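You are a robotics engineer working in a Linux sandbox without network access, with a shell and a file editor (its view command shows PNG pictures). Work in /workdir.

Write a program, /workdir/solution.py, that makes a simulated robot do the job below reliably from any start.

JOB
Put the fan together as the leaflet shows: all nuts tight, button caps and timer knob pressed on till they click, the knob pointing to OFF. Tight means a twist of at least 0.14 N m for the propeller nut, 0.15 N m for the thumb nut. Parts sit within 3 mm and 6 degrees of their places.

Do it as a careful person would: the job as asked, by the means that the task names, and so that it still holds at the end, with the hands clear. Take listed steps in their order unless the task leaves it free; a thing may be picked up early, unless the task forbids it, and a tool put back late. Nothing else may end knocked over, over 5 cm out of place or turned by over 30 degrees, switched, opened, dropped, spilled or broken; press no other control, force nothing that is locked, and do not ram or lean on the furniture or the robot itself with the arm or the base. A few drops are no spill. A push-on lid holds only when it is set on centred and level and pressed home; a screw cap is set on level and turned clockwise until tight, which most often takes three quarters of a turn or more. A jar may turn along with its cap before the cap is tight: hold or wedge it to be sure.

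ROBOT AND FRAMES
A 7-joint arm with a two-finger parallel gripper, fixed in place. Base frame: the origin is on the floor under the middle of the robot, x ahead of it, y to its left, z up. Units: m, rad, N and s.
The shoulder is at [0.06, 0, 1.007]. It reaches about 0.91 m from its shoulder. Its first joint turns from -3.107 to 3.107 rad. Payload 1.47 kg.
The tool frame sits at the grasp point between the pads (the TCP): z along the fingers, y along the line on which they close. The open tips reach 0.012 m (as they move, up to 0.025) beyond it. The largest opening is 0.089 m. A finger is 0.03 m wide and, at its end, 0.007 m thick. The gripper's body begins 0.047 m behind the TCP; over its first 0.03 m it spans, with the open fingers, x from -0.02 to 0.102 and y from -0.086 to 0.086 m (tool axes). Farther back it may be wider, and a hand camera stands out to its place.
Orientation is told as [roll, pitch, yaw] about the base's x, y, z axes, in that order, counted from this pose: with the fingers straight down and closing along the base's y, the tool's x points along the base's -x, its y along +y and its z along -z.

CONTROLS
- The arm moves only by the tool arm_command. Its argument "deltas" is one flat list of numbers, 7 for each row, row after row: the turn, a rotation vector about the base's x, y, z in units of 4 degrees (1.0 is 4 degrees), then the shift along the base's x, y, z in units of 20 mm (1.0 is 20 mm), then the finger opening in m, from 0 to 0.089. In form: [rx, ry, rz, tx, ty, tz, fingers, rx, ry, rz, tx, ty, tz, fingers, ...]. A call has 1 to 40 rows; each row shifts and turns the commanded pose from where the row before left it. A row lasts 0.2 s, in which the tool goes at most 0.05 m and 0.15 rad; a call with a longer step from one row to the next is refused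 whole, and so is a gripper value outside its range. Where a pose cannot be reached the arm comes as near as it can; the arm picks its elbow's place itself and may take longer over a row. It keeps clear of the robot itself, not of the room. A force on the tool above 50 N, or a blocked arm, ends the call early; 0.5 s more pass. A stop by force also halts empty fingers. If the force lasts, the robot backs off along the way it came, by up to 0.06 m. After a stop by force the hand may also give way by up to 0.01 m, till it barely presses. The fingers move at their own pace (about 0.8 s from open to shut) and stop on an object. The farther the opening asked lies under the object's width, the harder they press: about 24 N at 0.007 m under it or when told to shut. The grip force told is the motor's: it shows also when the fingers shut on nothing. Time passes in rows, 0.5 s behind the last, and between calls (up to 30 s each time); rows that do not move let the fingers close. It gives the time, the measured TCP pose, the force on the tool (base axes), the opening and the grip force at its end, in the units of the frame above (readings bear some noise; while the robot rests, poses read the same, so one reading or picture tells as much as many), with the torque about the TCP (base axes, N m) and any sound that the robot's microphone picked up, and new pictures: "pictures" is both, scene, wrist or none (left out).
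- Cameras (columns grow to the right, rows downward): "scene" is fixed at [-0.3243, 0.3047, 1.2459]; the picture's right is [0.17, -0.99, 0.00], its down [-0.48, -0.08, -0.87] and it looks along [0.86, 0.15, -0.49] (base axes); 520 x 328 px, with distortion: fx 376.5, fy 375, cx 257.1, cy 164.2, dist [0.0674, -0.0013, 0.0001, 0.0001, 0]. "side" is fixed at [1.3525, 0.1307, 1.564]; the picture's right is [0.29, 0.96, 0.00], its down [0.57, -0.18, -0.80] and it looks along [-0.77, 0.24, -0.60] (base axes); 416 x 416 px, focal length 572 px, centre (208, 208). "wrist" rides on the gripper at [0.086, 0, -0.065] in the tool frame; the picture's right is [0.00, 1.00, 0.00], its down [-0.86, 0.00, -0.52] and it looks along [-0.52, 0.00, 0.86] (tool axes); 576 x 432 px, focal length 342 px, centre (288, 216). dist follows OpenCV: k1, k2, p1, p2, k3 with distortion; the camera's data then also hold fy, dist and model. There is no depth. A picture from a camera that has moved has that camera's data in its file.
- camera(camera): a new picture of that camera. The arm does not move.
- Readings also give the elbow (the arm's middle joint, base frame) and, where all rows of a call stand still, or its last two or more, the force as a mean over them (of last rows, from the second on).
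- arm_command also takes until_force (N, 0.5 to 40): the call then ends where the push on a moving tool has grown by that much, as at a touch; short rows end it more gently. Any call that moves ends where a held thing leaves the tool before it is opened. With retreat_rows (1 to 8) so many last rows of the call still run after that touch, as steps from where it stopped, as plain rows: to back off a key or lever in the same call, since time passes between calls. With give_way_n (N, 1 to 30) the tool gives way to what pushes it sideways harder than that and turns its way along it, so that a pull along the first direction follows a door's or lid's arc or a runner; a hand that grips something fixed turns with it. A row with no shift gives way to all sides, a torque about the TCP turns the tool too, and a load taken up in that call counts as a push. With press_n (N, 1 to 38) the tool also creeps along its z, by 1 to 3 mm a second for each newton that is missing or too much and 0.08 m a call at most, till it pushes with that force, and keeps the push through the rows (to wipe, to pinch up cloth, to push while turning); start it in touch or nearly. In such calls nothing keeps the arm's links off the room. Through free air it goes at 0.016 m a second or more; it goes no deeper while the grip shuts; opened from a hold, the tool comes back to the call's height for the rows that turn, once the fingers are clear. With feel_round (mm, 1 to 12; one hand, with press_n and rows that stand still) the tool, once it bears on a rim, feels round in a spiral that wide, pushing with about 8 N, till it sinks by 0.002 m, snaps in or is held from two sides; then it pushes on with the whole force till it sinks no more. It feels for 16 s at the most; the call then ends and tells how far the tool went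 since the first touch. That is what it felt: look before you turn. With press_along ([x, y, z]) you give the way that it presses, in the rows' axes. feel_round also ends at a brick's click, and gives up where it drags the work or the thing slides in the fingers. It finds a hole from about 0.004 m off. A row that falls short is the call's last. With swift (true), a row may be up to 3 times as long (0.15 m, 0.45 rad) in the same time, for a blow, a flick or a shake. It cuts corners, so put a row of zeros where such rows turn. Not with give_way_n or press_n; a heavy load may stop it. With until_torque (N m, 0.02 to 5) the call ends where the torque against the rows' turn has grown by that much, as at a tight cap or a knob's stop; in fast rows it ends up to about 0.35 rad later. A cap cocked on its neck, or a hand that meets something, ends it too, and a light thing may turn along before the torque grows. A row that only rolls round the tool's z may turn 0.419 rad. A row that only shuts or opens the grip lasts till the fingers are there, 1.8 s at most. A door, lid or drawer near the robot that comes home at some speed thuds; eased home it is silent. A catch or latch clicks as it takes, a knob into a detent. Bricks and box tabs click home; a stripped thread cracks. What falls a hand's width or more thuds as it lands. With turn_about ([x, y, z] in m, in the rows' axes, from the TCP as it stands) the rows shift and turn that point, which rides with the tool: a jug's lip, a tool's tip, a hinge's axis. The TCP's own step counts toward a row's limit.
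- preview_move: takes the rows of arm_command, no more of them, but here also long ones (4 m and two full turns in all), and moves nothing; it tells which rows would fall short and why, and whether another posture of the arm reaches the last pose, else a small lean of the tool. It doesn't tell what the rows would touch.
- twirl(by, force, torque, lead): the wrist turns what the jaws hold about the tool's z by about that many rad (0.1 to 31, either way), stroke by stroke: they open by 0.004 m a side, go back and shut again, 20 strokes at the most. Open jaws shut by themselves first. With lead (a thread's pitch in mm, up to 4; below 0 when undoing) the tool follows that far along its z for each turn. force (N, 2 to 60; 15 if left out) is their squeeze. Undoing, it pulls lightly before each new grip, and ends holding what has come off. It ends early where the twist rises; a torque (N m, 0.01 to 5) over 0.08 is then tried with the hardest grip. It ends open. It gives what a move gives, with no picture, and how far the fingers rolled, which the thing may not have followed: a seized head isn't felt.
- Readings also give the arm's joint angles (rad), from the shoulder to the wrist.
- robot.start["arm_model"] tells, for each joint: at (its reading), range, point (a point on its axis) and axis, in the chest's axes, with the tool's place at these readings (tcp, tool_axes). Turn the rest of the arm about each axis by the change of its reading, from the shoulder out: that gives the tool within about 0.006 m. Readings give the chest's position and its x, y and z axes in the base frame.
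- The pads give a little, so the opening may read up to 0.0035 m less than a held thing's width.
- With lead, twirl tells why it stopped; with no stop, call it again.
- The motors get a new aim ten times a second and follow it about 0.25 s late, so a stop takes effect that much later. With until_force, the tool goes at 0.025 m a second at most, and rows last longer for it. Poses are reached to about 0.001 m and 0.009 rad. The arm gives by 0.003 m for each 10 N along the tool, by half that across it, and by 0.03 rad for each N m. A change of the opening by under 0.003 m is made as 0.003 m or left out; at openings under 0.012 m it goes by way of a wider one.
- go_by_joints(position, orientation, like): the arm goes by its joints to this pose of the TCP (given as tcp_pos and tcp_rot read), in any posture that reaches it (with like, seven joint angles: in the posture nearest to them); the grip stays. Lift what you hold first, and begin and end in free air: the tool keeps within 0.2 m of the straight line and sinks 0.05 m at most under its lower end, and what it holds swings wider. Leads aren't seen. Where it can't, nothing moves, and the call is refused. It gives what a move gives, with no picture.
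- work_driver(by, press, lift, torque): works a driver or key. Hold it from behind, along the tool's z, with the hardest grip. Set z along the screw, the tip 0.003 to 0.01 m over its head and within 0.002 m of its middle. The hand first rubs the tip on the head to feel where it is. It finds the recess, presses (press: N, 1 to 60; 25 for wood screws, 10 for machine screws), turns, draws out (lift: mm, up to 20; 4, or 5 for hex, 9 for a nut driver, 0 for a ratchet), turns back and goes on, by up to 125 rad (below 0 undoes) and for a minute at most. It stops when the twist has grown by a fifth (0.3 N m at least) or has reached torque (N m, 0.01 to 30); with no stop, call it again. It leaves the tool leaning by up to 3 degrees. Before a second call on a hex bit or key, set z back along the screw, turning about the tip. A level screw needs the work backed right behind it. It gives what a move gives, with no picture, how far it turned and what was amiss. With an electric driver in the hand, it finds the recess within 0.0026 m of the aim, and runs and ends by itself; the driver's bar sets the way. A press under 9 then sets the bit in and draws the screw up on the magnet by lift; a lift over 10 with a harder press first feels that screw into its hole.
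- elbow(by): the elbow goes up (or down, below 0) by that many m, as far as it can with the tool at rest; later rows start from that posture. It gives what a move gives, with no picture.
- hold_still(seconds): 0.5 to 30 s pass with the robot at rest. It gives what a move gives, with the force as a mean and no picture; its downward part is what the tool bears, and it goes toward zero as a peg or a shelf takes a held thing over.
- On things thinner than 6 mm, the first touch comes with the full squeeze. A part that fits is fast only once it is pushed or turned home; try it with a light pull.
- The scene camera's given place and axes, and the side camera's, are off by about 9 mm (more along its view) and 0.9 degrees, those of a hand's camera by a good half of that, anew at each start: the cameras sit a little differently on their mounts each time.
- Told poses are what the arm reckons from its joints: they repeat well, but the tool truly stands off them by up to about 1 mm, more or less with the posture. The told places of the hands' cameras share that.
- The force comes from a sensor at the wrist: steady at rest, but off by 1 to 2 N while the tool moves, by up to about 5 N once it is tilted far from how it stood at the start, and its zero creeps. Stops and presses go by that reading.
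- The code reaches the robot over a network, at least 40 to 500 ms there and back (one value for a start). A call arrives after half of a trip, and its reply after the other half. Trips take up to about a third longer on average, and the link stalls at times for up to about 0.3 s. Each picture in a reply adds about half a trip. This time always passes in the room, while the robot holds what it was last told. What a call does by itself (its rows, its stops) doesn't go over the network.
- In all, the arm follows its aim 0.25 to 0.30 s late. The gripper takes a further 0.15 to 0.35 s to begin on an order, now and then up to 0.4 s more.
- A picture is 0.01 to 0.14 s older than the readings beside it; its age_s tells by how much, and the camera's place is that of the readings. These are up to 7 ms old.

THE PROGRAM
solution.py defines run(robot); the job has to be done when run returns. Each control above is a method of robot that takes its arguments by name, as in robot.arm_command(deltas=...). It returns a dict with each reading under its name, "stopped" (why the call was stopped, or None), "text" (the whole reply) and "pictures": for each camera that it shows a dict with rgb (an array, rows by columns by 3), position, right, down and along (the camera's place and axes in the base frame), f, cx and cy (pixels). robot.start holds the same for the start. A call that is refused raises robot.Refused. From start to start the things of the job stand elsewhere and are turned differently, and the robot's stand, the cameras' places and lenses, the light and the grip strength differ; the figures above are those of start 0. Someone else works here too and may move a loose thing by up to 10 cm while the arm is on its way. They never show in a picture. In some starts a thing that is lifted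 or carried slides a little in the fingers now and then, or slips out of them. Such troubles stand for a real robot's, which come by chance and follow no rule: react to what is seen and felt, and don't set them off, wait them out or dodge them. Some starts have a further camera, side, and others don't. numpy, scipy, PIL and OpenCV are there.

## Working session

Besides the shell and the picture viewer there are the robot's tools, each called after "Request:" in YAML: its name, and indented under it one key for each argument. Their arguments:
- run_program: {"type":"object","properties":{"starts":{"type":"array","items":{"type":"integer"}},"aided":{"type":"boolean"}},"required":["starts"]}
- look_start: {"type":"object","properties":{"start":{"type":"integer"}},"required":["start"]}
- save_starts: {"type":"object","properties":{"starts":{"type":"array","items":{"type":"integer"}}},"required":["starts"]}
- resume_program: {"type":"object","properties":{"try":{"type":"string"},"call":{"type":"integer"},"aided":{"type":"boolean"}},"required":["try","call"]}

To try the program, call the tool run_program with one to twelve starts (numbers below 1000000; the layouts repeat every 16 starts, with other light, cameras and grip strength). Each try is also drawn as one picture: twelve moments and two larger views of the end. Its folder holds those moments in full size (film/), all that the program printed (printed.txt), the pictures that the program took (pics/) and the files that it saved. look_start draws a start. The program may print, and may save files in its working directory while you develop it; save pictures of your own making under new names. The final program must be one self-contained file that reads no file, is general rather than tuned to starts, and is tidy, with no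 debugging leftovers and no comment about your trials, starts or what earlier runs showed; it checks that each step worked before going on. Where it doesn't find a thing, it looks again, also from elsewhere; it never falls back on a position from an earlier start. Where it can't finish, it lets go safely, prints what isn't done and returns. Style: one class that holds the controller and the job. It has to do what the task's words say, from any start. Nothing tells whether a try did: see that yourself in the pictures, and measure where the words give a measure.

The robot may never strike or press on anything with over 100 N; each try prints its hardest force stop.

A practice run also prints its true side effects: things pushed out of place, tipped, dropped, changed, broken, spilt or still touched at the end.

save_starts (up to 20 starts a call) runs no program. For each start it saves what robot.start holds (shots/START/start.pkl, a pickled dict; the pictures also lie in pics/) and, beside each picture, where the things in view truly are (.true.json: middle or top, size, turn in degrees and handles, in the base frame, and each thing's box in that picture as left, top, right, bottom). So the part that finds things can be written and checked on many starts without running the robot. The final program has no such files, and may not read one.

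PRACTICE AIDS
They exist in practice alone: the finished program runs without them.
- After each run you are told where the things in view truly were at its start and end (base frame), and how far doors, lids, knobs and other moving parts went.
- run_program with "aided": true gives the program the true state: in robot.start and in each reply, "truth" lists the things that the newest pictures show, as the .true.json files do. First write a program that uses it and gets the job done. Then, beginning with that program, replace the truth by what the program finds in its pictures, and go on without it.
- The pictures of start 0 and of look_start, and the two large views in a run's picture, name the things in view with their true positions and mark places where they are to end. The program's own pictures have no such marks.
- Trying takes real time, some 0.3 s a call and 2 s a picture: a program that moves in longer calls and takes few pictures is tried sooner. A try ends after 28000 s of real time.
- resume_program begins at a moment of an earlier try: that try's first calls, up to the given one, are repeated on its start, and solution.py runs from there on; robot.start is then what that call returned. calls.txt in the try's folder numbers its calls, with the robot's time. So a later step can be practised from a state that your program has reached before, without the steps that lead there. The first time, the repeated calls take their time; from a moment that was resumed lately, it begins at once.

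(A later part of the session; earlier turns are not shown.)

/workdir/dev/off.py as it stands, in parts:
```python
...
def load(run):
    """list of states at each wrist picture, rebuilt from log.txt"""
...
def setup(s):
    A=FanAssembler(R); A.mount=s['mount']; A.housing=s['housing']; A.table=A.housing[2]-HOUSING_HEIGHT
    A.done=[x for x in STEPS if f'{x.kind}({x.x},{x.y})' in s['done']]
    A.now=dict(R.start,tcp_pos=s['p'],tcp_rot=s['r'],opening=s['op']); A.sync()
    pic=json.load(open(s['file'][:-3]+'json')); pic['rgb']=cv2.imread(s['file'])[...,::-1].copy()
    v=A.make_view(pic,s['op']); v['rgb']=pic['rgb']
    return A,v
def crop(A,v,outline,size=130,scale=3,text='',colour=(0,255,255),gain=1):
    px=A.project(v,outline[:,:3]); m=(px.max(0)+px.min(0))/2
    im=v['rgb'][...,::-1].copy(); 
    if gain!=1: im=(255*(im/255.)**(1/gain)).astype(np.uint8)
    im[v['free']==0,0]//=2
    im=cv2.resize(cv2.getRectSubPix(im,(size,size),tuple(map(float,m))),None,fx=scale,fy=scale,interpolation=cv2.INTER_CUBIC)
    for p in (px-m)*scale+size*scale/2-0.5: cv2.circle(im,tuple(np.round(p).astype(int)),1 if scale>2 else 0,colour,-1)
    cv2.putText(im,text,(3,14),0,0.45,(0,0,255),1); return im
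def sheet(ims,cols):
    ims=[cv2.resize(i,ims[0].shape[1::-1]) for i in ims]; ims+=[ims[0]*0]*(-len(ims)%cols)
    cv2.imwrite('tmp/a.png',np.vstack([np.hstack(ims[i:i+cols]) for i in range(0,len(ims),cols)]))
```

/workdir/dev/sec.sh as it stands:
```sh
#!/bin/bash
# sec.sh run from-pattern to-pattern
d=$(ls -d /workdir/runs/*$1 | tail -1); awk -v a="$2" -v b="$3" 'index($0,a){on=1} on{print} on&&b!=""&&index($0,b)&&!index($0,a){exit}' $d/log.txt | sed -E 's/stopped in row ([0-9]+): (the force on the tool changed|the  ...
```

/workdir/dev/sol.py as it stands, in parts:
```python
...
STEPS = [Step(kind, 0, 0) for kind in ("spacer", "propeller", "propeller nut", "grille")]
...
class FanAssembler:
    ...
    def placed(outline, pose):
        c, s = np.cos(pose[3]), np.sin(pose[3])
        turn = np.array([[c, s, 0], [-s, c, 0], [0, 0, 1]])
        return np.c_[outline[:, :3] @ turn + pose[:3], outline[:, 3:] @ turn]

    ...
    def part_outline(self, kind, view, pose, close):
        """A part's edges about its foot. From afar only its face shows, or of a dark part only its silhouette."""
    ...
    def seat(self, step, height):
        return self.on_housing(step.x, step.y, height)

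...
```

Request:
run_program:
  starts: [33,35,36,37,39,40,43,47]
  aided: true

```text
start 33: the program ran to its end; ended at 762 s after 278 calls; force stops 0; side effects: none; picture: runs/029_start33/film.png
truly, at the start (base frame, m): shaft spacer middle [0.262, 0.456, 0.745], turned -172.0 degrees; orange propeller middle [0.638, 0.484, 0.75], turned -105.0 degrees; front grille middle [0.554, 0.686, 0.757], turned 2.0 degrees; propeller nut middle [0.093, 0.481, 0.748], turned -150.0 degrees; thumb nut middle [0.509, 0.468, 0.751], turned -148.0 degrees; thumb nut middle [0.139, 0.65, 0.751], turned 141.0 degrees; thumb nut middle [0.354, 0.439, 0.751], turned 80.0 degrees; thumb nut middle [0.169, 0.508, 0.751], turned -109.0 degrees; red button cap middle [0.283, 0.537, 0.747], turned 9.0 degrees; white button cap middle [0.468, 0.556, 0.747], turned 17.0 degrees; blue button cap middle [0.15, 0.583, 0.747], turned 166.0 degrees; timer knob middle [0.396, 0.514, 0.749], turned -111.0 degrees; filler cap middle [0.045, 0.51, 0.748], turned 0.0 degrees; smoke cap middle [0.09, 0.59, 0.754], turned 0.0 degrees; cork seal middle [-0.025, 0.51, 0.744], turned 0.0 degrees; glass chimney middle [0.095, 0.73, 0.802], turned 0.0 degrees
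truly, at the end (base frame, m): shaft spacer middle [0.284, 0.666, 0.773], turned -176.0 degrees; orange propeller middle [0.287, 0.665, 0.788], turned -74.0 degrees; front grille middle [0.285, 0.666, 0.823], turned 0.0 degrees; propeller nut middle [0.284, 0.665, 0.806], turned 2.0 degrees; thumb nut middle [0.355, 0.736, 0.821], turned -126.0 degrees; thumb nut middle [0.213, 0.594, 0.821], turned 157.0 degrees; thumb nut middle [0.353, 0.436, 0.751], turned 79.0 degrees; thumb nut middle [0.267, 0.507, 0.751], turned -110.0 degrees; red button cap middle [0.283, 0.537, 0.747], turned 9.0 degrees; white button cap middle [0.468, 0.556, 0.747], turned 17.0 degrees; blue button cap middle [0.15, 0.583, 0.747], turned 166.0 degrees; timer knob middle [0.396, 0.514, 0.749], turned -111.0 degrees; fan housing middle [0.312, 0.665, 0.781], turned 0.0 degrees; smoke cap middle [0.09, 0.59, 0.754], turned 0.0 degrees; filler cap middle [0.045, 0.51, 0.748], turned 0.0 degrees; glass chimney middle [0.095, 0.73, 0.802], turned 0.0 degrees
the thumb nut is not home
the thumb nut did not go on
the thumb nut did not go on
Not done: thumb nut, thumb nut, thumb nut, blue cap, white cap, red cap, knob - the thumb nut did not go on
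done 5 sim 761.8 real 1082

start 35: the program ran to its end; ended at 919 s after 380 calls; force stops 0; side effects: none; picture: runs/029_start35/film.png
truly, at the start (base frame, m): shaft spacer middle [0.355, 0.431, 0.745], turned -101.0 degrees; orange propeller middle [0.633, 0.423, 0.75], turned -28.0 degrees; front grille middle [0.55, 0.613, 0.757], turned 0.0 degrees; propeller nut middle [0.247, 0.431, 0.748], turned 151.0 degrees; thumb nut middle [0.405, 0.388, 0.751], turned 177.0 degrees; thumb nut middle [0.308, 0.436, 0.751], turned 79.0 degrees; thumb nut middle [0.177, 0.411, 0.751], turned -118.0 degrees; thumb nut middle [0.11, 0.428, 0.751], turned -155.0 degrees; red button cap middle [0.292, 0.378, 0.747], turned 9.0 degrees; white button cap middle [0.465, 0.345, 0.747], turned 119.0 degrees; blue button cap middle [0.252, 0.382, 0.747], turned 78.0 degrees; timer knob middle [0.496, 0.415, 0.749], turned 18.0 degrees; filler cap middle [0.045, 0.41, 0.748], turned 0.0 degrees; smoke cap middle [0.09, 0.49, 0.754], turned 0.0 degrees; cork seal middle [-0.025, 0.41, 0.744], turned 0.0 degrees; glass chimney middle [0.095, 0.63, 0.802], turned 0.0 degrees
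truly, at the end (base frame, m): shaft spacer middle [0.285, 0.561, 0.773], turned -112.0 degrees; orange propeller middle [0.286, 0.563, 0.788], turned 3.0 degrees; front grille middle [0.284, 0.562, 0.823], turned 0.0 degrees; propeller nut middle [0.284, 0.561, 0.806], turned -43.0 degrees; thumb nut middle [0.213, 0.632, 0.821], turned -70.0 degrees; thumb nut middle [0.356, 0.491, 0.821], turned 163.0 degrees; thumb nut middle [0.214, 0.49, 0.821], turned -25.0 degrees; thumb nut middle [0.355, 0.633, 0.821], turned -80.0 degrees; red button cap middle [0.4, 0.564, 0.816], turned 26.0 degrees; white button cap middle [0.4, 0.529, 0.816], turned 152.0 degrees; blue button cap middle [0.401, 0.494, 0.816], turned 141.0 degrees; timer knob middle [0.4, 0.614, 0.818], turned 0.0 degrees; fan housing middle [0.312, 0.561, 0.781], turned 0.0 degrees; leaflet middle [0.383, 0.795, 0.873], turned 0.0 degrees; glass chimney middle [0.095, 0.63, 0.802], turned 0.0 degrees; smoke cap middle [0.09, 0.49, 0.754], turned 0.0 degrees
done 12 sim 919.0 real 1311

start 36: the program ran to its end; ended at 1167 s after 469 calls; force stops 0; side effects: none; picture: runs/029_start36/film.png
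truly, at the start (base frame, m): shaft spacer middle [0.275, 0.415, 0.745], turned -131.0 degrees; orange propeller middle [0.573, 0.472, 0.75], turned 93.0 degrees; front grille middle [0.5, 0.663, 0.757], turned 0.0 degrees; propeller nut middle [0.353, 0.472, 0.748], turned 16.0 degrees; thumb nut middle [0.103, 0.602, 0.751], turned -130.0 degrees; thumb nut middle [0.048, 0.431, 0.751], turned -150.0 degrees; thumb nut middle [0.264, 0.47, 0.751], turned -19.0 degrees; thumb nut middle [0.123, 0.417, 0.751], turned 62.0 degrees; red button cap middle [0.2, 0.421, 0.747], turned 169.0 degrees; white button cap middle [0.406, 0.391, 0.747], turned -161.0 degrees; blue button cap middle [0.158, 0.475, 0.747], turned 10.0 degrees; timer knob middle [0.448, 0.465, 0.749], turned 139.0 degrees; lamp tank middle [-0.106, 0.61, 0.773], turned 0.0 degrees; filler cap middle [-0.005, 0.46, 0.748], turned 0.0 degrees; cork seal middle [-0.075, 0.46, 0.744], turned 0.0 degrees; glass chimney middle [0.045, 0.68, 0.802], turned 0.0 degrees
truly, at the end (base frame, m): shaft spacer middle [0.232, 0.613, 0.773], turned -119.0 degrees; orange propeller middle [0.229, 0.612, 0.788], turned 125.0 degrees; front grille middle [0.232, 0.613, 0.823], turned 0.0 degrees; propeller nut middle [0.232, 0.612, 0.806], turned -162.0 degrees; thumb nut middle [0.161, 0.541, 0.821], turned -113.0 degrees; thumb nut middle [0.303, 0.542, 0.821], turned -83.0 degrees; thumb nut middle [0.161, 0.683, 0.821], turned 108.0 degrees; thumb nut middle [0.303, 0.684, 0.821], turned 61.0 degrees; red button cap middle [0.348, 0.615, 0.816], turned 174.0 degrees; white button cap middle [0.348, 0.58, 0.816], turned -134.0 degrees; blue button cap middle [0.348, 0.545, 0.816], turned 39.0 degrees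; timer knob middle [0.348, 0.665, 0.819], turned -1.0 degrees; glass chimney middle [0.045, 0.68, 0.802], turned 0.0 degrees; smoke cap middle [0.04, 0.54, 0.754], turned 0.0 degrees; filler cap middle [-0.005, 0.46, 0.748], turned 0.0 degrees; lamp tank middle [-0.106, 0.61, 0.773], turned 0.0 degrees
the knob did not click
the knob was not found
the knob was not found
Not done: knob - the knob was not found
done 11 sim 1167.4 real 1644

start 37: the program ran to its end; ended at 1196 s after 486 calls; force stops 0; side effects: none; picture: runs/029_start37/film.png
truly, at the start (base frame, m): shaft spacer middle [0.456, 0.408, 0.745], turned -2.0 degrees; orange propeller middle [0.66, 0.403, 0.75], turned -80.0 degrees; front grille middle [0.615, 0.591, 0.757], turned 3.0 degrees; propeller nut middle [0.259, 0.371, 0.748], turned 14.0 degrees; thumb nut middle [0.151, 0.436, 0.751], turned 107.0 degrees; thumb nut middle [0.32, 0.36, 0.751], turned -86.0 degrees; thumb nut middle [0.52, 0.367, 0.751], turned -50.0 degrees; thumb nut middle [0.213, 0.372, 0.751], turned 172.0 degrees; red button cap middle [0.537, 0.423, 0.747], turned 114.0 degrees; white button cap middle [0.207, 0.51, 0.747], turned 84.0 degrees; blue button cap middle [0.279, 0.422, 0.747], turned 118.0 degrees; timer knob middle [0.363, 0.426, 0.749], turned 52.0 degrees; filler cap middle [0.095, 0.41, 0.748], turned 0.0 degrees; smoke cap middle [0.14, 0.49, 0.754], turned 0.0 degrees; cork seal middle [0.025, 0.41, 0.744], turned 0.0 degrees; glass chimney middle [0.145, 0.63, 0.802], turned 0.0 degrees
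truly, at the end (base frame, m): shaft spacer middle [0.337, 0.567, 0.773], turned 15.0 degrees; orange propeller middle [0.339, 0.567, 0.788], turned -58.0 degrees; front grille middle [0.336, 0.568, 0.823], turned -2.0 degrees; propeller nut middle [0.337, 0.567, 0.806], turned -151.0 degrees; thumb nut middle [0.405, 0.493, 0.821], turned 180.0 degrees; thumb nut middle [0.41, 0.635, 0.821], turned -63.0 degrees; thumb nut middle [0.263, 0.498, 0.821], turned 81.0 degrees; thumb nut middle [0.268, 0.64, 0.821], turned -83.0 degrees; red button cap middle [0.453, 0.565, 0.816], turned 143.0 degrees; white button cap middle [0.452, 0.53, 0.816], turned -10.0 degrees; blue button cap middle [0.45, 0.495, 0.816], turned 97.0 degrees; timer knob middle [0.454, 0.615, 0.819], turned 3.0 degrees; glass chimney middle [0.145, 0.63, 0.802], turned 0.0 degrees; smoke cap middle [0.14, 0.49, 0.754], turned 0.0 degrees; lamp tank middle [-0.006, 0.56, 0.773], turned 0.0 degrees; filler cap middle [0.095, 0.41, 0.748], turned 0.0 degrees
the knob's line is not seen
the knob was not found
the knob was not found
Not done: knob - the knob was not found
done 11 sim 1195.8 real 1807

start 39: the program ran to its end; ended at 1095 s after 401 calls; force stops 0; side effects: none; picture: runs/029_start39/film.png
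truly, at the start (base frame, m): shaft spacer middle [0.192, 0.488, 0.745], turned 169.0 degrees; orange propeller middle [0.63, 0.429, 0.75], turned 1.0 degrees; front grille middle [0.595, 0.606, 0.757], turned -3.0 degrees; propeller nut middle [0.474, 0.362, 0.748], turned 142.0 degrees; thumb nut middle [0.227, 0.353, 0.751], turned 170.0 degrees; thumb nut middle [0.267, 0.415, 0.751], turned 71.0 degrees; thumb nut middle [0.378, 0.375, 0.751], turned 13.0 degrees; thumb nut middle [0.327, 0.344, 0.751], turned -41.0 degrees; red button cap middle [0.394, 0.425, 0.747], turned 150.0 degrees; white button cap middle [0.624, 0.335, 0.747], turned 107.0 degrees; blue button cap middle [0.182, 0.388, 0.747], turned -56.0 degrees; timer knob middle [0.513, 0.431, 0.749], turned 115.0 degrees
truly, at the end (base frame, m): shaft spacer middle [0.334, 0.565, 0.773], turned -128.0 degrees; orange propeller middle [0.333, 0.567, 0.788], turned 41.0 degrees; front grille middle [0.334, 0.565, 0.823], turned 1.0 degrees; propeller nut middle [0.334, 0.565, 0.806], turned -27.0 degrees; thumb nut middle [0.262, 0.635, 0.821], turned -77.0 degrees; thumb nut middle [0.263, 0.493, 0.821], turned -177.0 degrees; thumb nut middle [0.405, 0.495, 0.821], turned 121.0 degrees; thumb nut middle [0.404, 0.637, 0.821], turned -5.0 degrees; red button cap middle [0.45, 0.568, 0.816], turned 109.0 degrees; white button cap middle [0.45, 0.533, 0.816], turned 152.0 degrees; blue button cap middle [0.45, 0.498, 0.816], turned -77.0 degrees; timer knob middle [0.449, 0.618, 0.818], turned 1.0 degrees; fan housing middle [0.361, 0.565, 0.781], turned 1.0 degrees; leaflet middle [0.435, 0.794, 0.873], turned 0.0 degrees; glass chimney middle [0.145, 0.63, 0.802], turned 0.0 degrees; smoke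 cap middle [0.14, 0.49, 0.754], turned 0.0 degrees
done 12 sim 1095.0 real 1670

start 40: the program ran to its end; ended at 1422 s after 518 calls; force stops 0; side effects: none; picture: runs/029_start40/film.png
truly, at the start (base frame, m): shaft spacer middle [0.429, 0.429, 0.745], turned -5.0 degrees; orange propeller middle [0.65, 0.478, 0.75], turned -74.0 degrees; front grille middle [0.6, 0.663, 0.757], turned 0.0 degrees; propeller nut middle [0.525, 0.457, 0.748], turned -4.0 degrees; thumb nut middle [0.314, 0.409, 0.751], turned -10.0 degrees; thumb nut middle [0.198, 0.561, 0.751], turned 35.0 degrees; thumb nut middle [0.357, 0.436, 0.751], turned 178.0 degrees; thumb nut middle [0.286, 0.458, 0.751], turned -85.0 degrees; red button cap middle [0.235, 0.453, 0.747], turned 84.0 degrees; white button cap middle [0.48, 0.468, 0.747], turned -71.0 degrees; blue button cap middle [0.354, 0.486, 0.747], turned 35.0 degrees; timer knob middle [0.408, 0.485, 0.749], turned 84.0 degrees; filler cap middle [0.095, 0.46, 0.748], turned 0.0 degrees; smoke cap middle [0.14, 0.54, 0.754], turned 0.0 degrees; cork seal middle [0.025, 0.46, 0.744], turned 0.0 degrees
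truly, at the end (base frame, m): shaft spacer middle [0.332, 0.615, 0.773], turned 12.0 degrees; orange propeller middle [0.334, 0.615, 0.788], turned -47.0 degrees; front grille middle [0.333, 0.615, 0.823], turned 0.0 degrees; propeller nut middle [0.332, 0.614, 0.806], turned -157.0 degrees; thumb nut middle [0.404, 0.544, 0.821], turned 88.0 degrees; thumb nut middle [0.262, 0.543, 0.821], turned -176.0 degrees; thumb nut middle [0.403, 0.686, 0.821], turned -155.0 degrees; thumb nut middle [0.261, 0.685, 0.821], turned -49.0 degrees; red button cap middle [0.448, 0.617, 0.816], turned 84.0 degrees; white button cap middle [0.449, 0.582, 0.816], turned -45.0 degrees; blue button cap middle [0.449, 0.547, 0.816], turned -22.0 degrees; timer knob middle [0.448, 0.667, 0.819], turned -47.0 degrees; glass chimney middle [0.145, 0.68, 0.802], turned 0.0 degrees; smoke cap middle [0.14, 0.54, 0.754], turned 0.0 degrees; filler cap middle [0.095, 0.46, 0.748], turned 0.0 degrees; lamp tank middle [-0.006, 0.61, 0.773], turned 0.0 degrees
the knob does not point to OFF
the knob was not found
the knob was not found
Not done: knob - the knob was not found
done 11 sim 1421.8 real 2083

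start 43: the program ran to its end; ended at 522 s after 217 calls; force stops 0; side effects: none; picture: runs/029_start43/film.png
truly, at the start (base frame, m): shaft spacer middle [0.193, 0.37, 0.745], turned -50.0 degrees; orange propeller middle [0.672, 0.401, 0.75], turned -86.0 degrees; front grille middle [0.63, 0.611, 0.757], turned 0.0 degrees; propeller nut middle [0.491, 0.386, 0.748], turned 84.0 degrees; thumb nut middle [0.428, 0.423, 0.751], turned 105.0 degrees; thumb nut middle [0.369, 0.401, 0.751], turned -115.0 degrees; thumb nut middle [0.139, 0.332, 0.751], turned 176.0 degrees; thumb nut middle [0.137, 0.558, 0.751], turned 63.0 degrees; red button cap middle [0.531, 0.491, 0.747], turned 150.0 degrees; white button cap middle [0.496, 0.446, 0.747], turned -107.0 degrees; blue button cap middle [0.207, 0.433, 0.747], turned -43.0 degrees; timer knob middle [0.273, 0.438, 0.749], turned -95.0 degrees; filler cap middle [0.095, 0.41, 0.748], turned 0.0 degrees; smoke cap middle [0.14, 0.49, 0.754], turned 0.0 degrees; glass chimney middle [0.145, 0.63, 0.802], turned 0.0 degrees; cork seal middle [0.025, 0.41, 0.744], turned 0.0 degrees
truly, at the end (base frame, m): shaft spacer middle [0.33, 0.571, 0.773], turned -52.0 degrees; orange propeller middle [0.332, 0.572, 0.788], turned -52.0 degrees; front grille middle [0.331, 0.571, 0.823], turned 4.0 degrees; propeller nut middle [0.33, 0.57, 0.806], turned -84.0 degrees; thumb nut middle [0.264, 0.495, 0.821], turned -143.0 degrees; thumb nut middle [0.366, 0.395, 0.751], turned -106.0 degrees; thumb nut middle [0.139, 0.332, 0.751], turned 176.0 degrees; thumb nut middle [0.137, 0.558, 0.751], turned 63.0 degrees; red button cap middle [0.531, 0.491, 0.747], turned 150.0 degrees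; white button cap middle [0.496, 0.446, 0.747], turned -107.0 degrees; blue button cap middle [0.207, 0.433, 0.747], turned -43.0 degrees; timer knob middle [0.273, 0.438, 0.749], turned -95.0 degrees; fan housing middle [0.358, 0.572, 0.781], turned 4.0 degrees; smoke cap middle [0.14, 0.49, 0.754], turned 0.0 degrees; filler cap middle [0.095, 0.41, 0.748], turned 0.0 degrees; glass chimney middle [0.145, 0.63, 0.802], turned 0.0 degrees
the thumb nut is not home
the thumb nut did not go on
the thumb nut did not go on
Not done: thumb nut, thumb nut, thumb nut, thumb nut, blue cap, white cap, red cap, knob - the thumb nut did not go on
done 4 sim 521.7 real 744

start 47: the program ran to its end; ended at 1288 s after 502 calls; force stops 0; side effects: none; picture: runs/029_start47/film.png
truly, at the start (base frame, m): shaft spacer middle [0.295, 0.426, 0.745], turned 27.0 degrees; orange propeller middle [0.628, 0.462, 0.75], turned -10.0 degrees; front grille middle [0.6, 0.663, 0.757], turned 0.0 degrees; propeller nut middle [0.345, 0.433, 0.748], turned 136.0 degrees; thumb nut middle [0.136, 0.41, 0.751], turned 161.0 degrees; thumb nut middle [0.439, 0.484, 0.751], turned 98.0 degrees; thumb nut middle [0.153, 0.462, 0.751], turned -155.0 degrees; thumb nut middle [0.291, 0.484, 0.751], turned 23.0 degrees; red button cap middle [0.207, 0.438, 0.747], turned 96.0 degrees; white button cap middle [0.246, 0.437, 0.747], turned -113.0 degrees; blue button cap middle [0.377, 0.483, 0.747], turned 97.0 degrees; timer knob middle [0.5, 0.431, 0.749], turned 32.0 degrees
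truly, at the end (base frame, m): shaft spacer middle [0.337, 0.613, 0.773], turned 51.0 degrees; orange propeller middle [0.336, 0.616, 0.788], turned 18.0 degrees; front grille middle [0.337, 0.614, 0.823], turned 1.0 degrees; propeller nut middle [0.336, 0.613, 0.806], turned -49.0 degrees; thumb nut middle [0.409, 0.544, 0.821], turned -136.0 degrees; thumb nut middle [0.264, 0.683, 0.821], turned 157.0 degrees; thumb nut middle [0.406, 0.686, 0.821], turned -152.0 degrees; thumb nut middle [0.267, 0.541, 0.821], turned 106.0 degrees; red button cap middle [0.452, 0.618, 0.816], turned 94.0 degrees; white button cap middle [0.453, 0.583, 0.816], turned -64.0 degrees; blue button cap middle [0.454, 0.548, 0.816], turned 52.0 degrees; timer knob middle [0.452, 0.668, 0.819], turned -180.0 degrees; glass chimney middle [0.145, 0.68, 0.802], turned 0.0 degrees; smoke cap middle [0.14, 0.54, 0.754], turned 0.0 degrees; filler cap middle [0.095, 0.46, 0.748], turned 0.0 degrees; lamp tank middle [-0.006, 0.61, 0.773], turned 0.0 degrees
the knob does not point to OFF
the knob was not found
the knob was not found
Not done: knob - the knob was not found
done 11 sim 1288.3 real 1901
```

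```bash
cd /workdir; cat > dev/s2.sh <<'EOF'
#!/bin/bash
/workdir/dev/sec.sh "$1" "$2" "$3" ${4:-200} | grep -v "still_there\|seen_close\|descend " | sed -E 's/ r \[[-0-9.]+, / r [/; s/\{until_torque: 0.15\}/UT/; s/\{until_force: 4\}/UF/; s/ mount  TRUTH/ TRUTH/; s/ shares .*//'
EOF
chmod +x dev/s2.sh; for s in 36 37; do echo == $s; dev/s2.sh 029_start$s "<< pick  None {'kind': 'knob" "!! do_step"; done; echo == 47; dev/s2.sh 029_start47 "<< pick  None {'kind': 'knob" "!! do_step" | head -32;  echo == 40; dev/s2.sh 029_start40 "<< pick  None {'kind': 'knob" "!! do_step" | head -28
```

```text
== 36
<< pick  None {kind: knob, offset: [-0.0057, 0.0, -0.0318], lean: 0.2, turn: -0.8757}
  #377 1009.2 8  p [0.3476, 0.6658, 0.9174] r [0.199, -3.077] F [0.6, 0.8, -1.0] T -0.03 op 0.0328 27.0  
<< measure_load  None {kind: knob, offset: [-0.0051, -0.0003, -0.0319], lean: 0.2, turn: -0.8757} foot [0.3489, 0.6655, 0.8851] yaw -46.5 TRUTH [0.349, 0.666] z 0.884 yaw 92.0 tilt 0
<< track_housing  True [0.2324, 0.6138, 0.8062, 0.0105] TRUTH [0.26, 0.614] z 0.74 yaw 1.0 tilt 0
  #379 1012.7 3 UF p [0.347, 0.6672, 0.865] r [0.206, -3.079] F [0.5, 0.9, -0.8] T -0.03 op 0.0328 27.4  
  #380 1014.6 2 UF p [0.3469, 0.667, 0.8484] r [0.197, -3.079] F [0.2, 0.9, -0.9] T -0.03 op 0.0328 27.3 STOP r2 the force on the tool changed
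  #381 1020.5 8 {press_n: 10, feel_round: 4} p [0.3469, 0.6642, 0.8431] r [0.204, -3.089] F [0.2, -2.7, 1.3] T -0.03 op 0.0328 27.4 STOP r8 it sank and bearsnt since the first touch: [-0.0001,
  #382 1022.3 2  p [0.3466, 0.6657, 0.8432] r [0.203, -3.09] F [0.4, 0.6, -0.9] T -0.02 op 0.0449 0.0  
<< pointer  -3.1062 
  #384 1028.2 21  p [0.3479, 0.6648, 0.8438] r [0.283, -0.773] F [-1.8, -2.0, 1.0] T 0.03 op 0.0328 22.4  
  #385 1030.9 10  p [0.3479, 0.6651, 0.844] r [0.281, -2.077] F [0.8, 0.3, -0.6] T 0.0 op 0.0328 22.5  
  #386 1032.2 2  p [0.3477, 0.6657, 0.8441] r [0.281, -2.077] F [1.2, 0.9, -1.0] T -0.01 op 0.0449 0.0  
<< pointer  1.8378 
  #388 1035.8 9  p [0.3476, 0.6658, 0.8435] r [0.277, -1.295] F [-0.5, 0.8, -0.5] T 0.01 op 0.0328 22.3  
  #389 1036.9 2  p [0.3472, 0.6656, 0.8435] r [0.278, -1.558] F [1.1, 0.9, -0.9] T 0.03 op 0.0328 22.0  
  #390 1038.4 2  p [0.3473, 0.6656, 0.8435] r [0.278, -1.558] F [0.5, 0.7, -0.9] T 0.02 op 0.0449 0.2  
<< pointer  1.5569 
  #392 1039.7 2  p [0.3473, 0.6656, 0.8435] r [0.278, -1.558] F [0.6, 0.8, -0.8] T 0.03 op 0.0449 0.1  
>> click_home [knob(0.116,0.052), 0.28] t 1039.7
  #393 1040.7 1  p [0.3475, 0.6659, 0.8747] r [0.279, -1.558] F [0.7, 1.0, -0.6] T 0.02 op 0.0449 0.1  
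  #394 1042.5 3  p [0.348, 0.6734, 0.8717] r [0.279, -1.558] F [0.5, 1.1, -1.1] T 0.02 op 0.0 20.6  
  #395 1044.4 2 UF p [0.348, 0.6741, 0.8559] r [0.278, -1.552] F [0.7, 1.3, -0.1] T 0.02 op 0.0 20.9 STOP r2 the force on the tool changed
  #396 1046.7 8 {press_n: 26} p [0.3481, 0.6758, 0.8549] r [0.288, -1.552] F [-4.6, -9.5, 25.7] T -0.02 op 0.0 21.9  
  #397 1049.0 8 {press_n: 32} p [0.3482, 0.6762, 0.8549] r [0.288, -1.552] F [-6.1, -13.0, 31.5] T -0.03 op 0.0 21.9  
  #398 1050.8 2  p [0.3468, 0.6738, 0.8841] r [0.285, -1.552] F [0.8, 0.9, -1.2] T 0.03 op 0.0 20.6  
!! click_home the knob did not click
!! do_step the knob did not click
== 37
<< pick  None {kind: knob, offset: [-0.0053, 0.0, -0.0315], lean: 0.2, turn: -0.9512}
  #411 1070.8 8  p [0.4557, 0.6143, 0.9141] r [0.204, -3.037] F [-0.1, -0.5, -0.2] T 0.02 op 0.0328 23.2  
<< measure_load  None {kind: knob, offset: [-0.0053, -0.0006, -0.0315], lean: 0.2, turn: -0.9512} foot [0.457, 0.6137, 0.8822] yaw -48.5 TRUTH [0.456, 0.614] z 0.885 yaw 4.0 tilt 0
<< track_housing  True [0.3374, 0.5678, 0.8034, -0.0417] TRUTH [0.364, 0.566] z 0.74 yaw -2.0 tilt 0
  #413 1074.3 3 UF p [0.4546, 0.6154, 0.8617] r [0.194, -3.048] F [0.2, -0.2, -0.1] T 0.01 op 0.0328 23.2  
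  #414 1076.6 2 UF p [0.454, 0.6155, 0.8399] r [0.204, -3.046] F [-0.4, -0.2, 0.4] T 0.01 op 0.0328 23.5 STOP r2 the force on the tool changed
  #415 1078.3 2  p [0.454, 0.6155, 0.8399] r [0.204, -3.046] F [-0.3, -0.1, 0.0] T 0.0 op 0.0452 0.1  
<< pointer  None 
!! do_step the knobs line is not seen
== 47
<< pick  None {kind: knob, offset: [-0.01, 0.0, -0.0322], lean: 0.36, turn: -0.7751}
  #381 1092.2 7  p [0.4521, 0.6657, 0.9183] r [0.358, -1.598] F [-0.4, 0.0, -1.4] T -0.02 op 0.0323 22.7  
<< measure_load  None {kind: knob, offset: [-0.01, -0.0005, -0.0322], lean: 0.36, turn: -0.7751} foot [0.4529, 0.6676, 0.8847] yaw 44.0 TRUTH [0.452, 0.667] z 0.885 yaw 77.0 tilt 0
<< track_housing  True [0.3363, 0.6141, 0.805, 0.0151] TRUTH [0.364, 0.614] z 0.74 yaw 1.0 tilt 0
  #383 1095.6 3 UF p [0.4508, 0.6649, 0.8643] r [0.359, -1.602] F [-0.8, 0.2, -1.2] T -0.04 op 0.0323 22.2  
  #384 1097.9 2 UF p [0.4513, 0.6666, 0.8435] r [0.359, -1.602] F [-0.4, 0.2, -1.1] T -0.02 op 0.0323 22.3 STOP r2 the force on the tool changed
  #385 1099.5 2  p [0.4513, 0.6667, 0.8435] r [0.359, -1.602] F [-0.4, 0.4, -1.4] T -0.02 op 0.0455 0.2  
<< pointer  2.9051 
  #387 1102.9 6  p [0.4522, 0.6639, 0.8439] r [0.445, -1.302] F [-0.5, 0.2, -1.5] T -0.03 op 0.0328 22.2  
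  #388 1105.0 7  p [0.4492, 0.6642, 0.8436] r [0.445, -2.096] F [-0.8, -0.1, -1.3] T -0.01 op 0.0328 22.2  
  #389 1106.5 2  p [0.4498, 0.6649, 0.8436] r [0.445, -2.105] F [-0.1, 0.1, -1.5] T 0.0 op 0.0449 0.0  
<< pointer  -0.1135 
  #391 1109.4 4  p [0.4497, 0.6644, 0.8435] r [0.438, -2.1] F [-0.3, 0.1, -1.3] T 0.0 op 0.0328 22.2  
  #392 1111.5 7  p [0.4525, 0.6644, 0.8437] r [0.436, -1.299] F [-1.0, 0.3, -0.7] T -0.04 op 0.0328 23.1  
  #393 1113.0 2  p [0.4525, 0.6644, 0.8436] r [0.436, -1.301] F [-0.6, 0.4, -1.6] T -0.03 op 0.0444 0.0  
<< pointer  0.7666 
  #395 1116.6 10  p [0.4498, 0.6655, 0.8437] r [0.441, -2.096] F [-0.2, -0.1, -1.4] T 0.0 op 0.0328 18.5  
  #396 1118.7 7  p [0.4521, 0.6652, 0.8436] r [0.442, -1.297] F [-0.8, 0.3, 0.0] T -0.05 op 0.0328 18.6  
  #397 1120.2 2  p [0.4519, 0.6649, 0.8429] r [0.441, -1.298] F [-0.6, 0.2, -1.6] T -0.04 op 0.0449 0.1  
<< pointer  0.5524 
  #399 1124.0 10  p [0.4501, 0.6653, 0.8442] r [0.444, -2.102] F [0.8, 2.1, -1.2] T 0.01 op 0.0328 18.2  
  #400 1126.3 7  p [0.4523, 0.6654, 0.8442] r [0.438, -1.297] F [-1.0, 2.7, -0.1] T -0.03 op 0.0328 18.7  
  #401 1127.8 2  p [0.4522, 0.6645, 0.8438] r [0.44, -1.299] F [-0.4, 0.4, -1.8] T -0.02 op 0.0449 0.0  
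<< pointer  0.5258 
  #403 1132.3 10  p [0.45, 0.6654, 0.8441] r [0.44, -2.103] F [0.0, 0.1, -1.3] T 0.0 op 0.0328 22.3  
  #404 1134.5 7  p [0.4525, 0.6654, 0.8439] r [0.443, -1.299] F [-1.4, 0.4, 0.5] T -0.04 op 0.0328 22.8  
  #405 1136.0 2  p [0.4529, 0.6646, 0.8432] r [0.443, -1.299] F [-0.5, 0.0, -1.7] T -0.03 op 0.0444 0.2  
<< pointer  -2.6556 
  #407 1138.3 4  p [0.4525, 0.665, 0.8443] r [0.44, -1.303] F [-1.5, 0.5, -0.9] T -0.03 op 0.0328 18.8  
  #408 1140.4 7  p [0.4499, 0.6653, 0.8442] r [0.44, -2.105] F [0.0, 0.0, -1.3] T 0.0 op 0.0328 18.3  
  #409 1142.1 2  p [0.4499, 0.6654, 0.8441] r [0.44, -2.105] F [0.1, -0.1, -1.5] T -0.01 op 0.0444 0.1  
<< pointer  1.1363 
== 40
<< pick  None {kind: knob, offset: [-0.0099, 0.0, -0.0321], lean: 0.36, turn: -1.2475}
  #397 1186.8 6  p [0.4488, 0.6644, 0.9191] r [0.365, -1.597] F [0.6, -1.7, 1.2] T 0.03 op 0.0325 27.5  
<< measure_load  None {kind: knob, offset: [-0.0099, -0.0001, -0.0321], lean: 0.36, turn: -1.2475} foot [0.4491, 0.6666, 0.8856] yaw 17.0 TRUTH [0.449, 0.666] z 0.884 yaw 101.0 tilt 0
<< track_housing  True [0.3324, 0.6145, 0.8057, -0.0003] TRUTH [0.36, 0.614] z 0.74 yaw 0.0 tilt 0
  #399 1190.7 3 UF p [0.4481, 0.6647, 0.8648] r [0.365, -1.597] F [0.5, -1.7, 0.3] T 0.04 op 0.0325 27.4  
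  #400 1193.0 2 UF p [0.4487, 0.6649, 0.8442] r [0.352, -1.597] F [0.5, -1.7, 1.1] T 0.03 op 0.0325 27.5 STOP r2 the force on the tool changed
  #401 1194.8 2  p [0.4487, 0.6649, 0.8442] r [0.352, -1.597] F [0.4, -1.7, 0.6] T 0.03 op 0.0451 0.1  
<< pointer  -2.98 
  #403 1199.0 7  p [0.4496, 0.663, 0.844] r [0.445, -1.199] F [0.1, -1.8, 0.2] T -0.04 op 0.0325 27.6  
  #404 1201.2 7  p [0.4466, 0.6629, 0.8442] r [0.441, -2.106] F [1.2, -1.0, 1.3] T 0.12 op 0.0325 27.6  
  #405 1202.9 2  p [0.447, 0.6627, 0.8442] r [0.442, -2.105] F [1.7, -1.7, 1.1] T 0.1 op 0.0451 0.0  
<< pointer  0.1058 
  #407 1206.3 4  p [0.4467, 0.6637, 0.8445] r [0.442, -2.096] F [1.7, -2.0, 3.2] T 0.12 op 0.0325 27.6  
  #408 1208.6 7  p [0.4492, 0.6635, 0.8447] r [0.44, -1.192] F [0.9, -1.6, 2.5] T -0.01 op 0.0325 27.5  
  #409 1210.2 2  p [0.4494, 0.6634, 0.8433] r [0.436, -1.197] F [0.2, -1.6, 0.3] T -0.01 op 0.0451 0.0  
<< pointer  1.1482 
  #411 1215.0 9  p [0.4472, 0.6643, 0.8457] r [0.445, -1.86] F [1.1, -1.4, 3.3] T 0.08 op 0.0328 27.7  
  #412 1216.6 4  p [0.4483, 0.6638, 0.8457] r [0.445, -1.441] F [1.5, -0.2, 2.9] T 0.01 op 0.0328 27.2  
  #413 1218.3 2  p [0.449, 0.6632, 0.8446] r [0.445, -1.441] F [0.4, -1.6, 0.4] T 0.03 op 0.0451 0.0  
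<< pointer  0.3125 
  #415 1223.1 9  p [0.4467, 0.6644, 0.8451] r [0.443, -2.093] F [1.2, -1.7, 3.4] T 0.09 op 0.0328 27.7  
  #416 1225.5 7  p [0.4492, 0.6639, 0.8452] r [0.438, -1.194] F [0.7, -1.3, 2.8] T -0.01 op 0.0328 27.3  
  #417 1227.1 2  p [0.4494, 0.6641, 0.8439] r [0.44, -1.192] F [0.3, -1.7, 0.5] T -0.01 op 0.0445 0.0  
<< pointer  0.6175 
  #419 1232.1 10  p [0.4469, 0.6637, 0.8449] r [0.436, -2.101] F [0.7, -1.6, 1.3] T 0.1 op 0.0328 27.3  
  #420 1234.4 7  p [0.4497, 0.6638, 0.845] r [0.435, -1.199] F [-0.7, -1.8, 1.6] T 0.0 op 0.0328 27.5  
  #421 1236.2 2  p [0.4498, 0.6639, 0.8451] r [0.435, -1.201] F [0.3, -1.5, 0.4] T 0.0 op 0.0451 0.0  
<< pointer  0.6134 
```

```bash
cd /workdir && cat > tmp/v.py <<'EOF'
exec(open('dev/off.py').read())
ims=[]
for run,mx in [('029_start40',6),('029_start47',6),('029_start37',1),('029_start36',3)]:
    S=load(run); k=0
    for n,s in S.items():
        if s.get('step','').startswith('knob') and s['load']['kind']=='knob' and s['next'].startswith('<< pointer') and k<mx:
            k+=1
            A,v=setup(s); pose=np.r_[A.seat(STEPS[-1],0.005),0]
            o=A.placed(A.part_outline('knob',v,pose,True),pose)
            ims.append(crop(A,v,o,size=170,scale=2,text=f'{run[4:]} {n} {s["next"][10:]}',gain=1.4))
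sheet(ims,4)
EOF
python tmp/v.py
```

```text
(no output)
```

View /workdir/tmp/a.png

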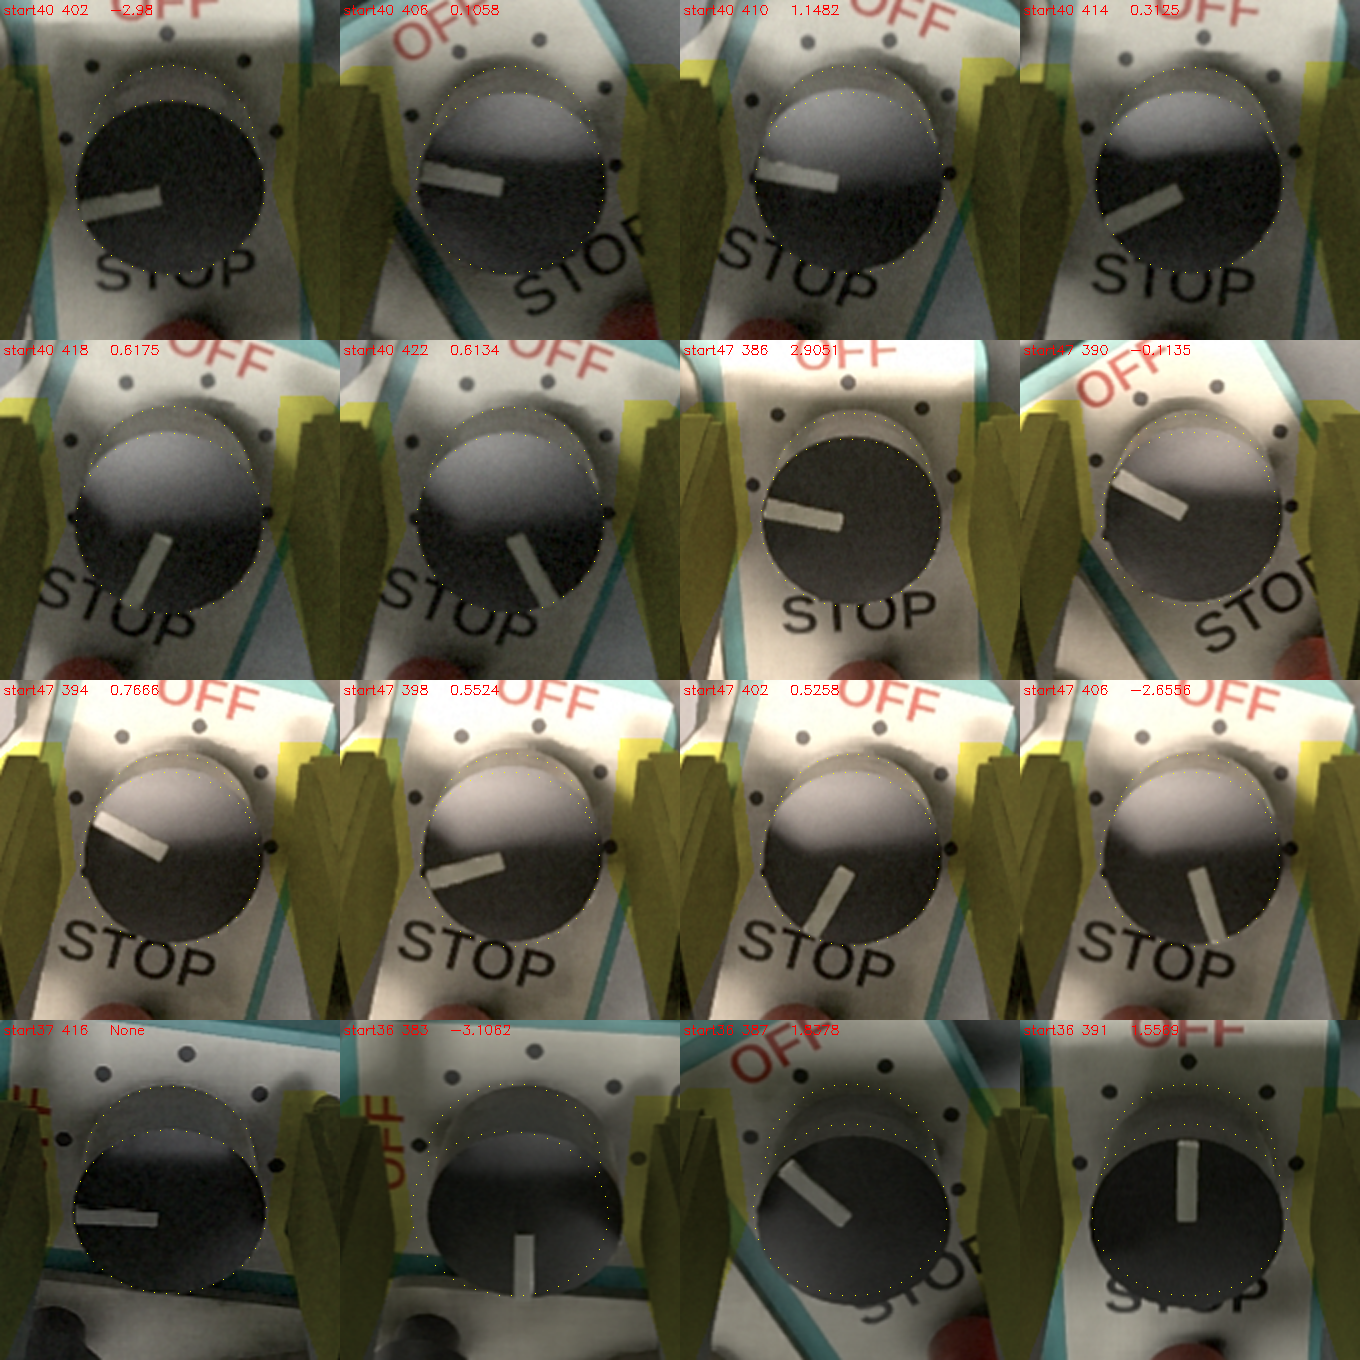

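```bash
cd /workdir && for s in 33 43; do echo == $s; grep -n -B12 "!! do_step the thumb nut is not home" runs/029_start$s/log.txt | cut -c1-260; done; echo; grep -h "height_on_place" runs/029_*/log.txt | awk '{print $3, $8}' | tr '\n' ';' | cut -c1-2500; echo; grep -h "<< calibrate" runs/029_*/log.txt runs/028_*/log.txt| cut -c1-200; grep -h "snap" runs/029_*/log.txt | cut -c1-190 | grep "press_n': 26\|press_n': 32"
```

```text
== 33
362-  #230 637.9 2  p [0.3536, 0.7297, 0.8502] r [0.002, 0.597, -1.845] F [0.0, 0.2, 0.4] T 0.0 op 0.0356 0.1  
363-  #231 639.0 2  p [0.3533, 0.7298, 0.9141] r [0.002, 0.597, -1.845] F [-0.2, 0.3, -0.4] T -0.02 op 0.0356 0.0  
364-  #232 640.3 3  p [0.3434, 0.706, 0.9353] r [-0.004, 0.468, -1.944] F [-0.1, 0.0, 0.7] T 0.0 op 0.0356 0.2  
365-  #233 picture
366-<< track_housing  True [0.2836, 0.6656, 0.8054, 0.0031] mount  TRUTH [0.312, 0.665] z 0.74 yaw 0.0 tilt 0 shares [0.38, 0.8, 0.82, 0.9, 0.9]
367-  #234 643.8 8  p [0.3746, 0.7003, 0.9311] r [0.003, 0.579, -1.053] F [-0.5, 0.3, 0.5] T 0.0 op 0.0356 0.0  
368-  #235 picture
369-<< track_housing  True [0.2839, 0.6655, 0.8054, 0.0019] mount  TRUTH [0.312, 0.665] z 0.74 yaw 0.0 tilt 0 shares [0.52, 0.39, 0.3, 0.84, 0.84]
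370-  #236 647.9 15  p [0.314, 0.7245, 0.9312] r [0.003, 0.565, -2.85] F [-0.2, 0.5, 0.4] T -0.06 op 0.0356 0.0  
371-  #237 picture
372-<< track_housing  True [0.2839, 0.6655, 0.8054, 0.0021] mount  TRUTH [0.312, 0.665] z 0.74 yaw 0.0 tilt 0 shares [0.43, 0.38, 0.36, 0.86, 0.86]
373-<< height_on_place  None TRUTH [0.355, 0.736] z 0.81 yaw -126.0 tilt 0 shares [0.65, 0.65, 0.6, 0.46, 0.44]
374:!! do_step the thumb nut is not home
== 43
285-  #170 picture
286-  #171 397.1 4  p [0.3156, 0.5305, 1.0156] r [0.003, 0.543, -2.021] F [0.3, 0.2, 1.3] T 0.03 op 0.0363 0.1  
287-  #172 picture
288-<< find_housing  view 
289-  #173 399.9 4  p [0.3407, 0.5364, 0.9248] r [0.0, 0.541, -2.051] F [0.2, 0.3, 1.5] T 0.01 op 0.0363 0.1  
290-  #174 picture
291-<< track_housing  True [0.3294, 0.5705, 0.8058, 0.0588] mount  TRUTH [0.358, 0.572] z 0.74 yaw 4.0 tilt 0 shares [0.18, 0.31, 0.82, 0.84, 0.84]
292-<< check_housing  None 
293-  #175 402.7 10  p [0.2651, 0.492, 0.9411] r [-0.007, 0.206, -1.066] F [0.1, 0.7, 0.2] T 0.03 op 0.0363 0.0  
294-  #176 picture
295-<< track_housing  True [0.3296, 0.5711, 0.8058, 0.0544] mount  TRUTH [0.358, 0.572] z 0.74 yaw 4.0 tilt 0 shares [0.82, 0.84, 0.84, 0.7, 0.7]
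296-<< height_on_place  0.0081 TRUTH [0.264, 0.495] z 0.81 yaw -143.0 tilt 0 shares [0.77, 0.77, 0.77, 0.61, 0.28]
297:!! do_step the thumb nut is not home

-0.0391 0.768;-0.0271 0.778;-0.0066 0.798;-0.0002 0.806;0.0051 0.81;None 0.81;-0.0369 0.768;-0.0277 0.778;-0.0068 0.798;0.0001 0.806;0.0051 0.81;0.0048 0.81;0.0049 0.81;0.0051 0.81;0.0031 0.809;0.0034 0.809;0.0034 0.809;0.0039 0.809;-0.0389 0.768;-0.0274 0.778;-0.0069 0.798;-0.0001 0.806;0.0058 0.81;0.005 0.81;0.0047 0.81;0.0052 0.81;0.0032 0.809;0.0035 0.809;0.0035 0.809;-0.0389 0.768;-0.0276 0.778;-0.0069 0.798;-0.0003 0.806;0.0054 0.81;0.0056 0.81;0.0048 0.81;0.0042 0.81;0.0033 0.809;0.0035 0.809;0.0033 0.809;-0.0377 0.768;-0.0284 0.778;-0.0069 0.798;-0.0003 0.806;0.0069 0.81;0.0061 0.81;0.0054 0.81;0.0057 0.81;0.0034 0.809;0.0038 0.809;0.0037 0.809;0.0044 0.809;-0.0376 0.768;-0.0272 0.778;-0.0068 0.798;0.0 0.806;0.0061 0.81;0.0057 0.81;0.0048 0.81;0.0055 0.81;0.0031 0.809;0.0037 0.809;0.0034 0.809;-0.037 0.768;-0.0275 0.778;-0.0068 0.798;0.0001 0.806;0.0081 0.81;-0.0365 0.768;-0.0275 0.778;-0.0068 0.798;-0.0 0.806;0.0057 0.81;0.0069 0.81;0.0047 0.81;0.0062 0.81;0.0031 0.809;0.0039 0.809;0.0036 0.809;

<< calibrate  None [0.2844, 0.6651, 0.8054, 0.0012] mount [0.0068, 0.0035, -0.0036, -0.0084, -0.0094, 0.0076] TRUTH [0.313, 0.665] z 0.74 yaw 0.0 tilt 0
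<< calibrate  None [0.2847, 0.5649, 0.8046, -0.0034] mount [0.0014, 0.0041, -0.0032, 0.0, -0.0065, -0.0024] TRUTH [0.313, 0.565] z 0.74 yaw 0.0 tilt 0
<< calibrate  None [0.2348, 0.615, 0.8062, -0.0015] mount [0.0012, -0.002, 0.0003, -0.0051, -0.0018, 0.0044] TRUTH [0.263, 0.615] z 0.74 yaw 0.0 tilt 0
<< calibrate  None [0.3367, 0.565, 0.8034, -0.0088] mount [0.0007, 0.002, -0.0028, -0.0013, 0.0023, -0.005] TRUTH [0.363, 0.565] z 0.74 yaw 0.0 tilt 0
<< calibrate  None [0.3348, 0.5658, 0.8054, -0.0017] mount [-0.0082, 0.0051, -0.0049, -0.008, 0.0029, -0.003] TRUTH [0.363, 0.565] z 0.74 yaw 0.0 tilt 0
<< calibrate  None [0.3352, 0.6144, 0.8057, -0.0036] mount [0.0023, -0.0046, -0.0023, 0.0025, -0.001, 0.0085] TRUTH [0.363, 0.615] z 0.74 yaw 0.0 tilt 0
<< calibrate  None [0.334, 0.5651, 0.8058, -0.0006] mount [0.0033, 0.0046, 0.0034, -0.0013, -0.0072, 0.0053] TRUTH [0.363, 0.565] z 0.74 yaw 0.0 tilt 0
<< calibrate  None [0.3353, 0.6151, 0.805, -0.0034] mount [0.0025, 0.004, -0.0085, 0.0046, -0.0019, 0.0001] TRUTH [0.363, 0.615] z 0.74 yaw 0.0 tilt 0
<< calibrate  None [0.285, 0.5649, 0.8059, -0.0052] mount [0.0031, -0.0005, -0.0056, -0.0011, -0.009, -0.0059] TRUTH [0.313, 0.565] z 0.74 yaw 0.0 tilt 0
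<< calibrate  None [0.2853, 0.6658, 0.8056, -0.002] mount [0.0005, 0.0015, 0.0001, -0.005, 0.0008, 0.002] TRUTH [0.313, 0.665] z 0.74 yaw 0.0 tilt 0
<< calibrate  None [0.2347, 0.5649, 0.8058, -0.0026] mount [-0.0012, 0.0018, 0.0024, 0.0011, 0.0108, 0.0032] TRUTH [0.263, 0.565] z 0.74 yaw 0.0 tilt 0
<< calibrate  None [0.335, 0.615, 0.8064, -0.0043] mount [0.0004, -0.0031, 0.0006, -0.0011, -0.009, 0.0025] TRUTH [0.363, 0.615] z 0.74 yaw 0.0 tilt 0
  #371 907.6 8 {'press_n': 26} p [0.3999, 0.6144, 0.8507] r [-0.012, 0.005, 2.714] F [-6.7, -11.5, 26.7] T 0.04 op 0.0 22.0  heard: snap
  #396 1088.0 8 {'press_n': 26} p [0.4479, 0.627, 0.8544] r [0.007, 0.29, -1.553] F [-7.0, -10.6, 25.2] T 0.03 op 0.0 22.3  heard: snap
```

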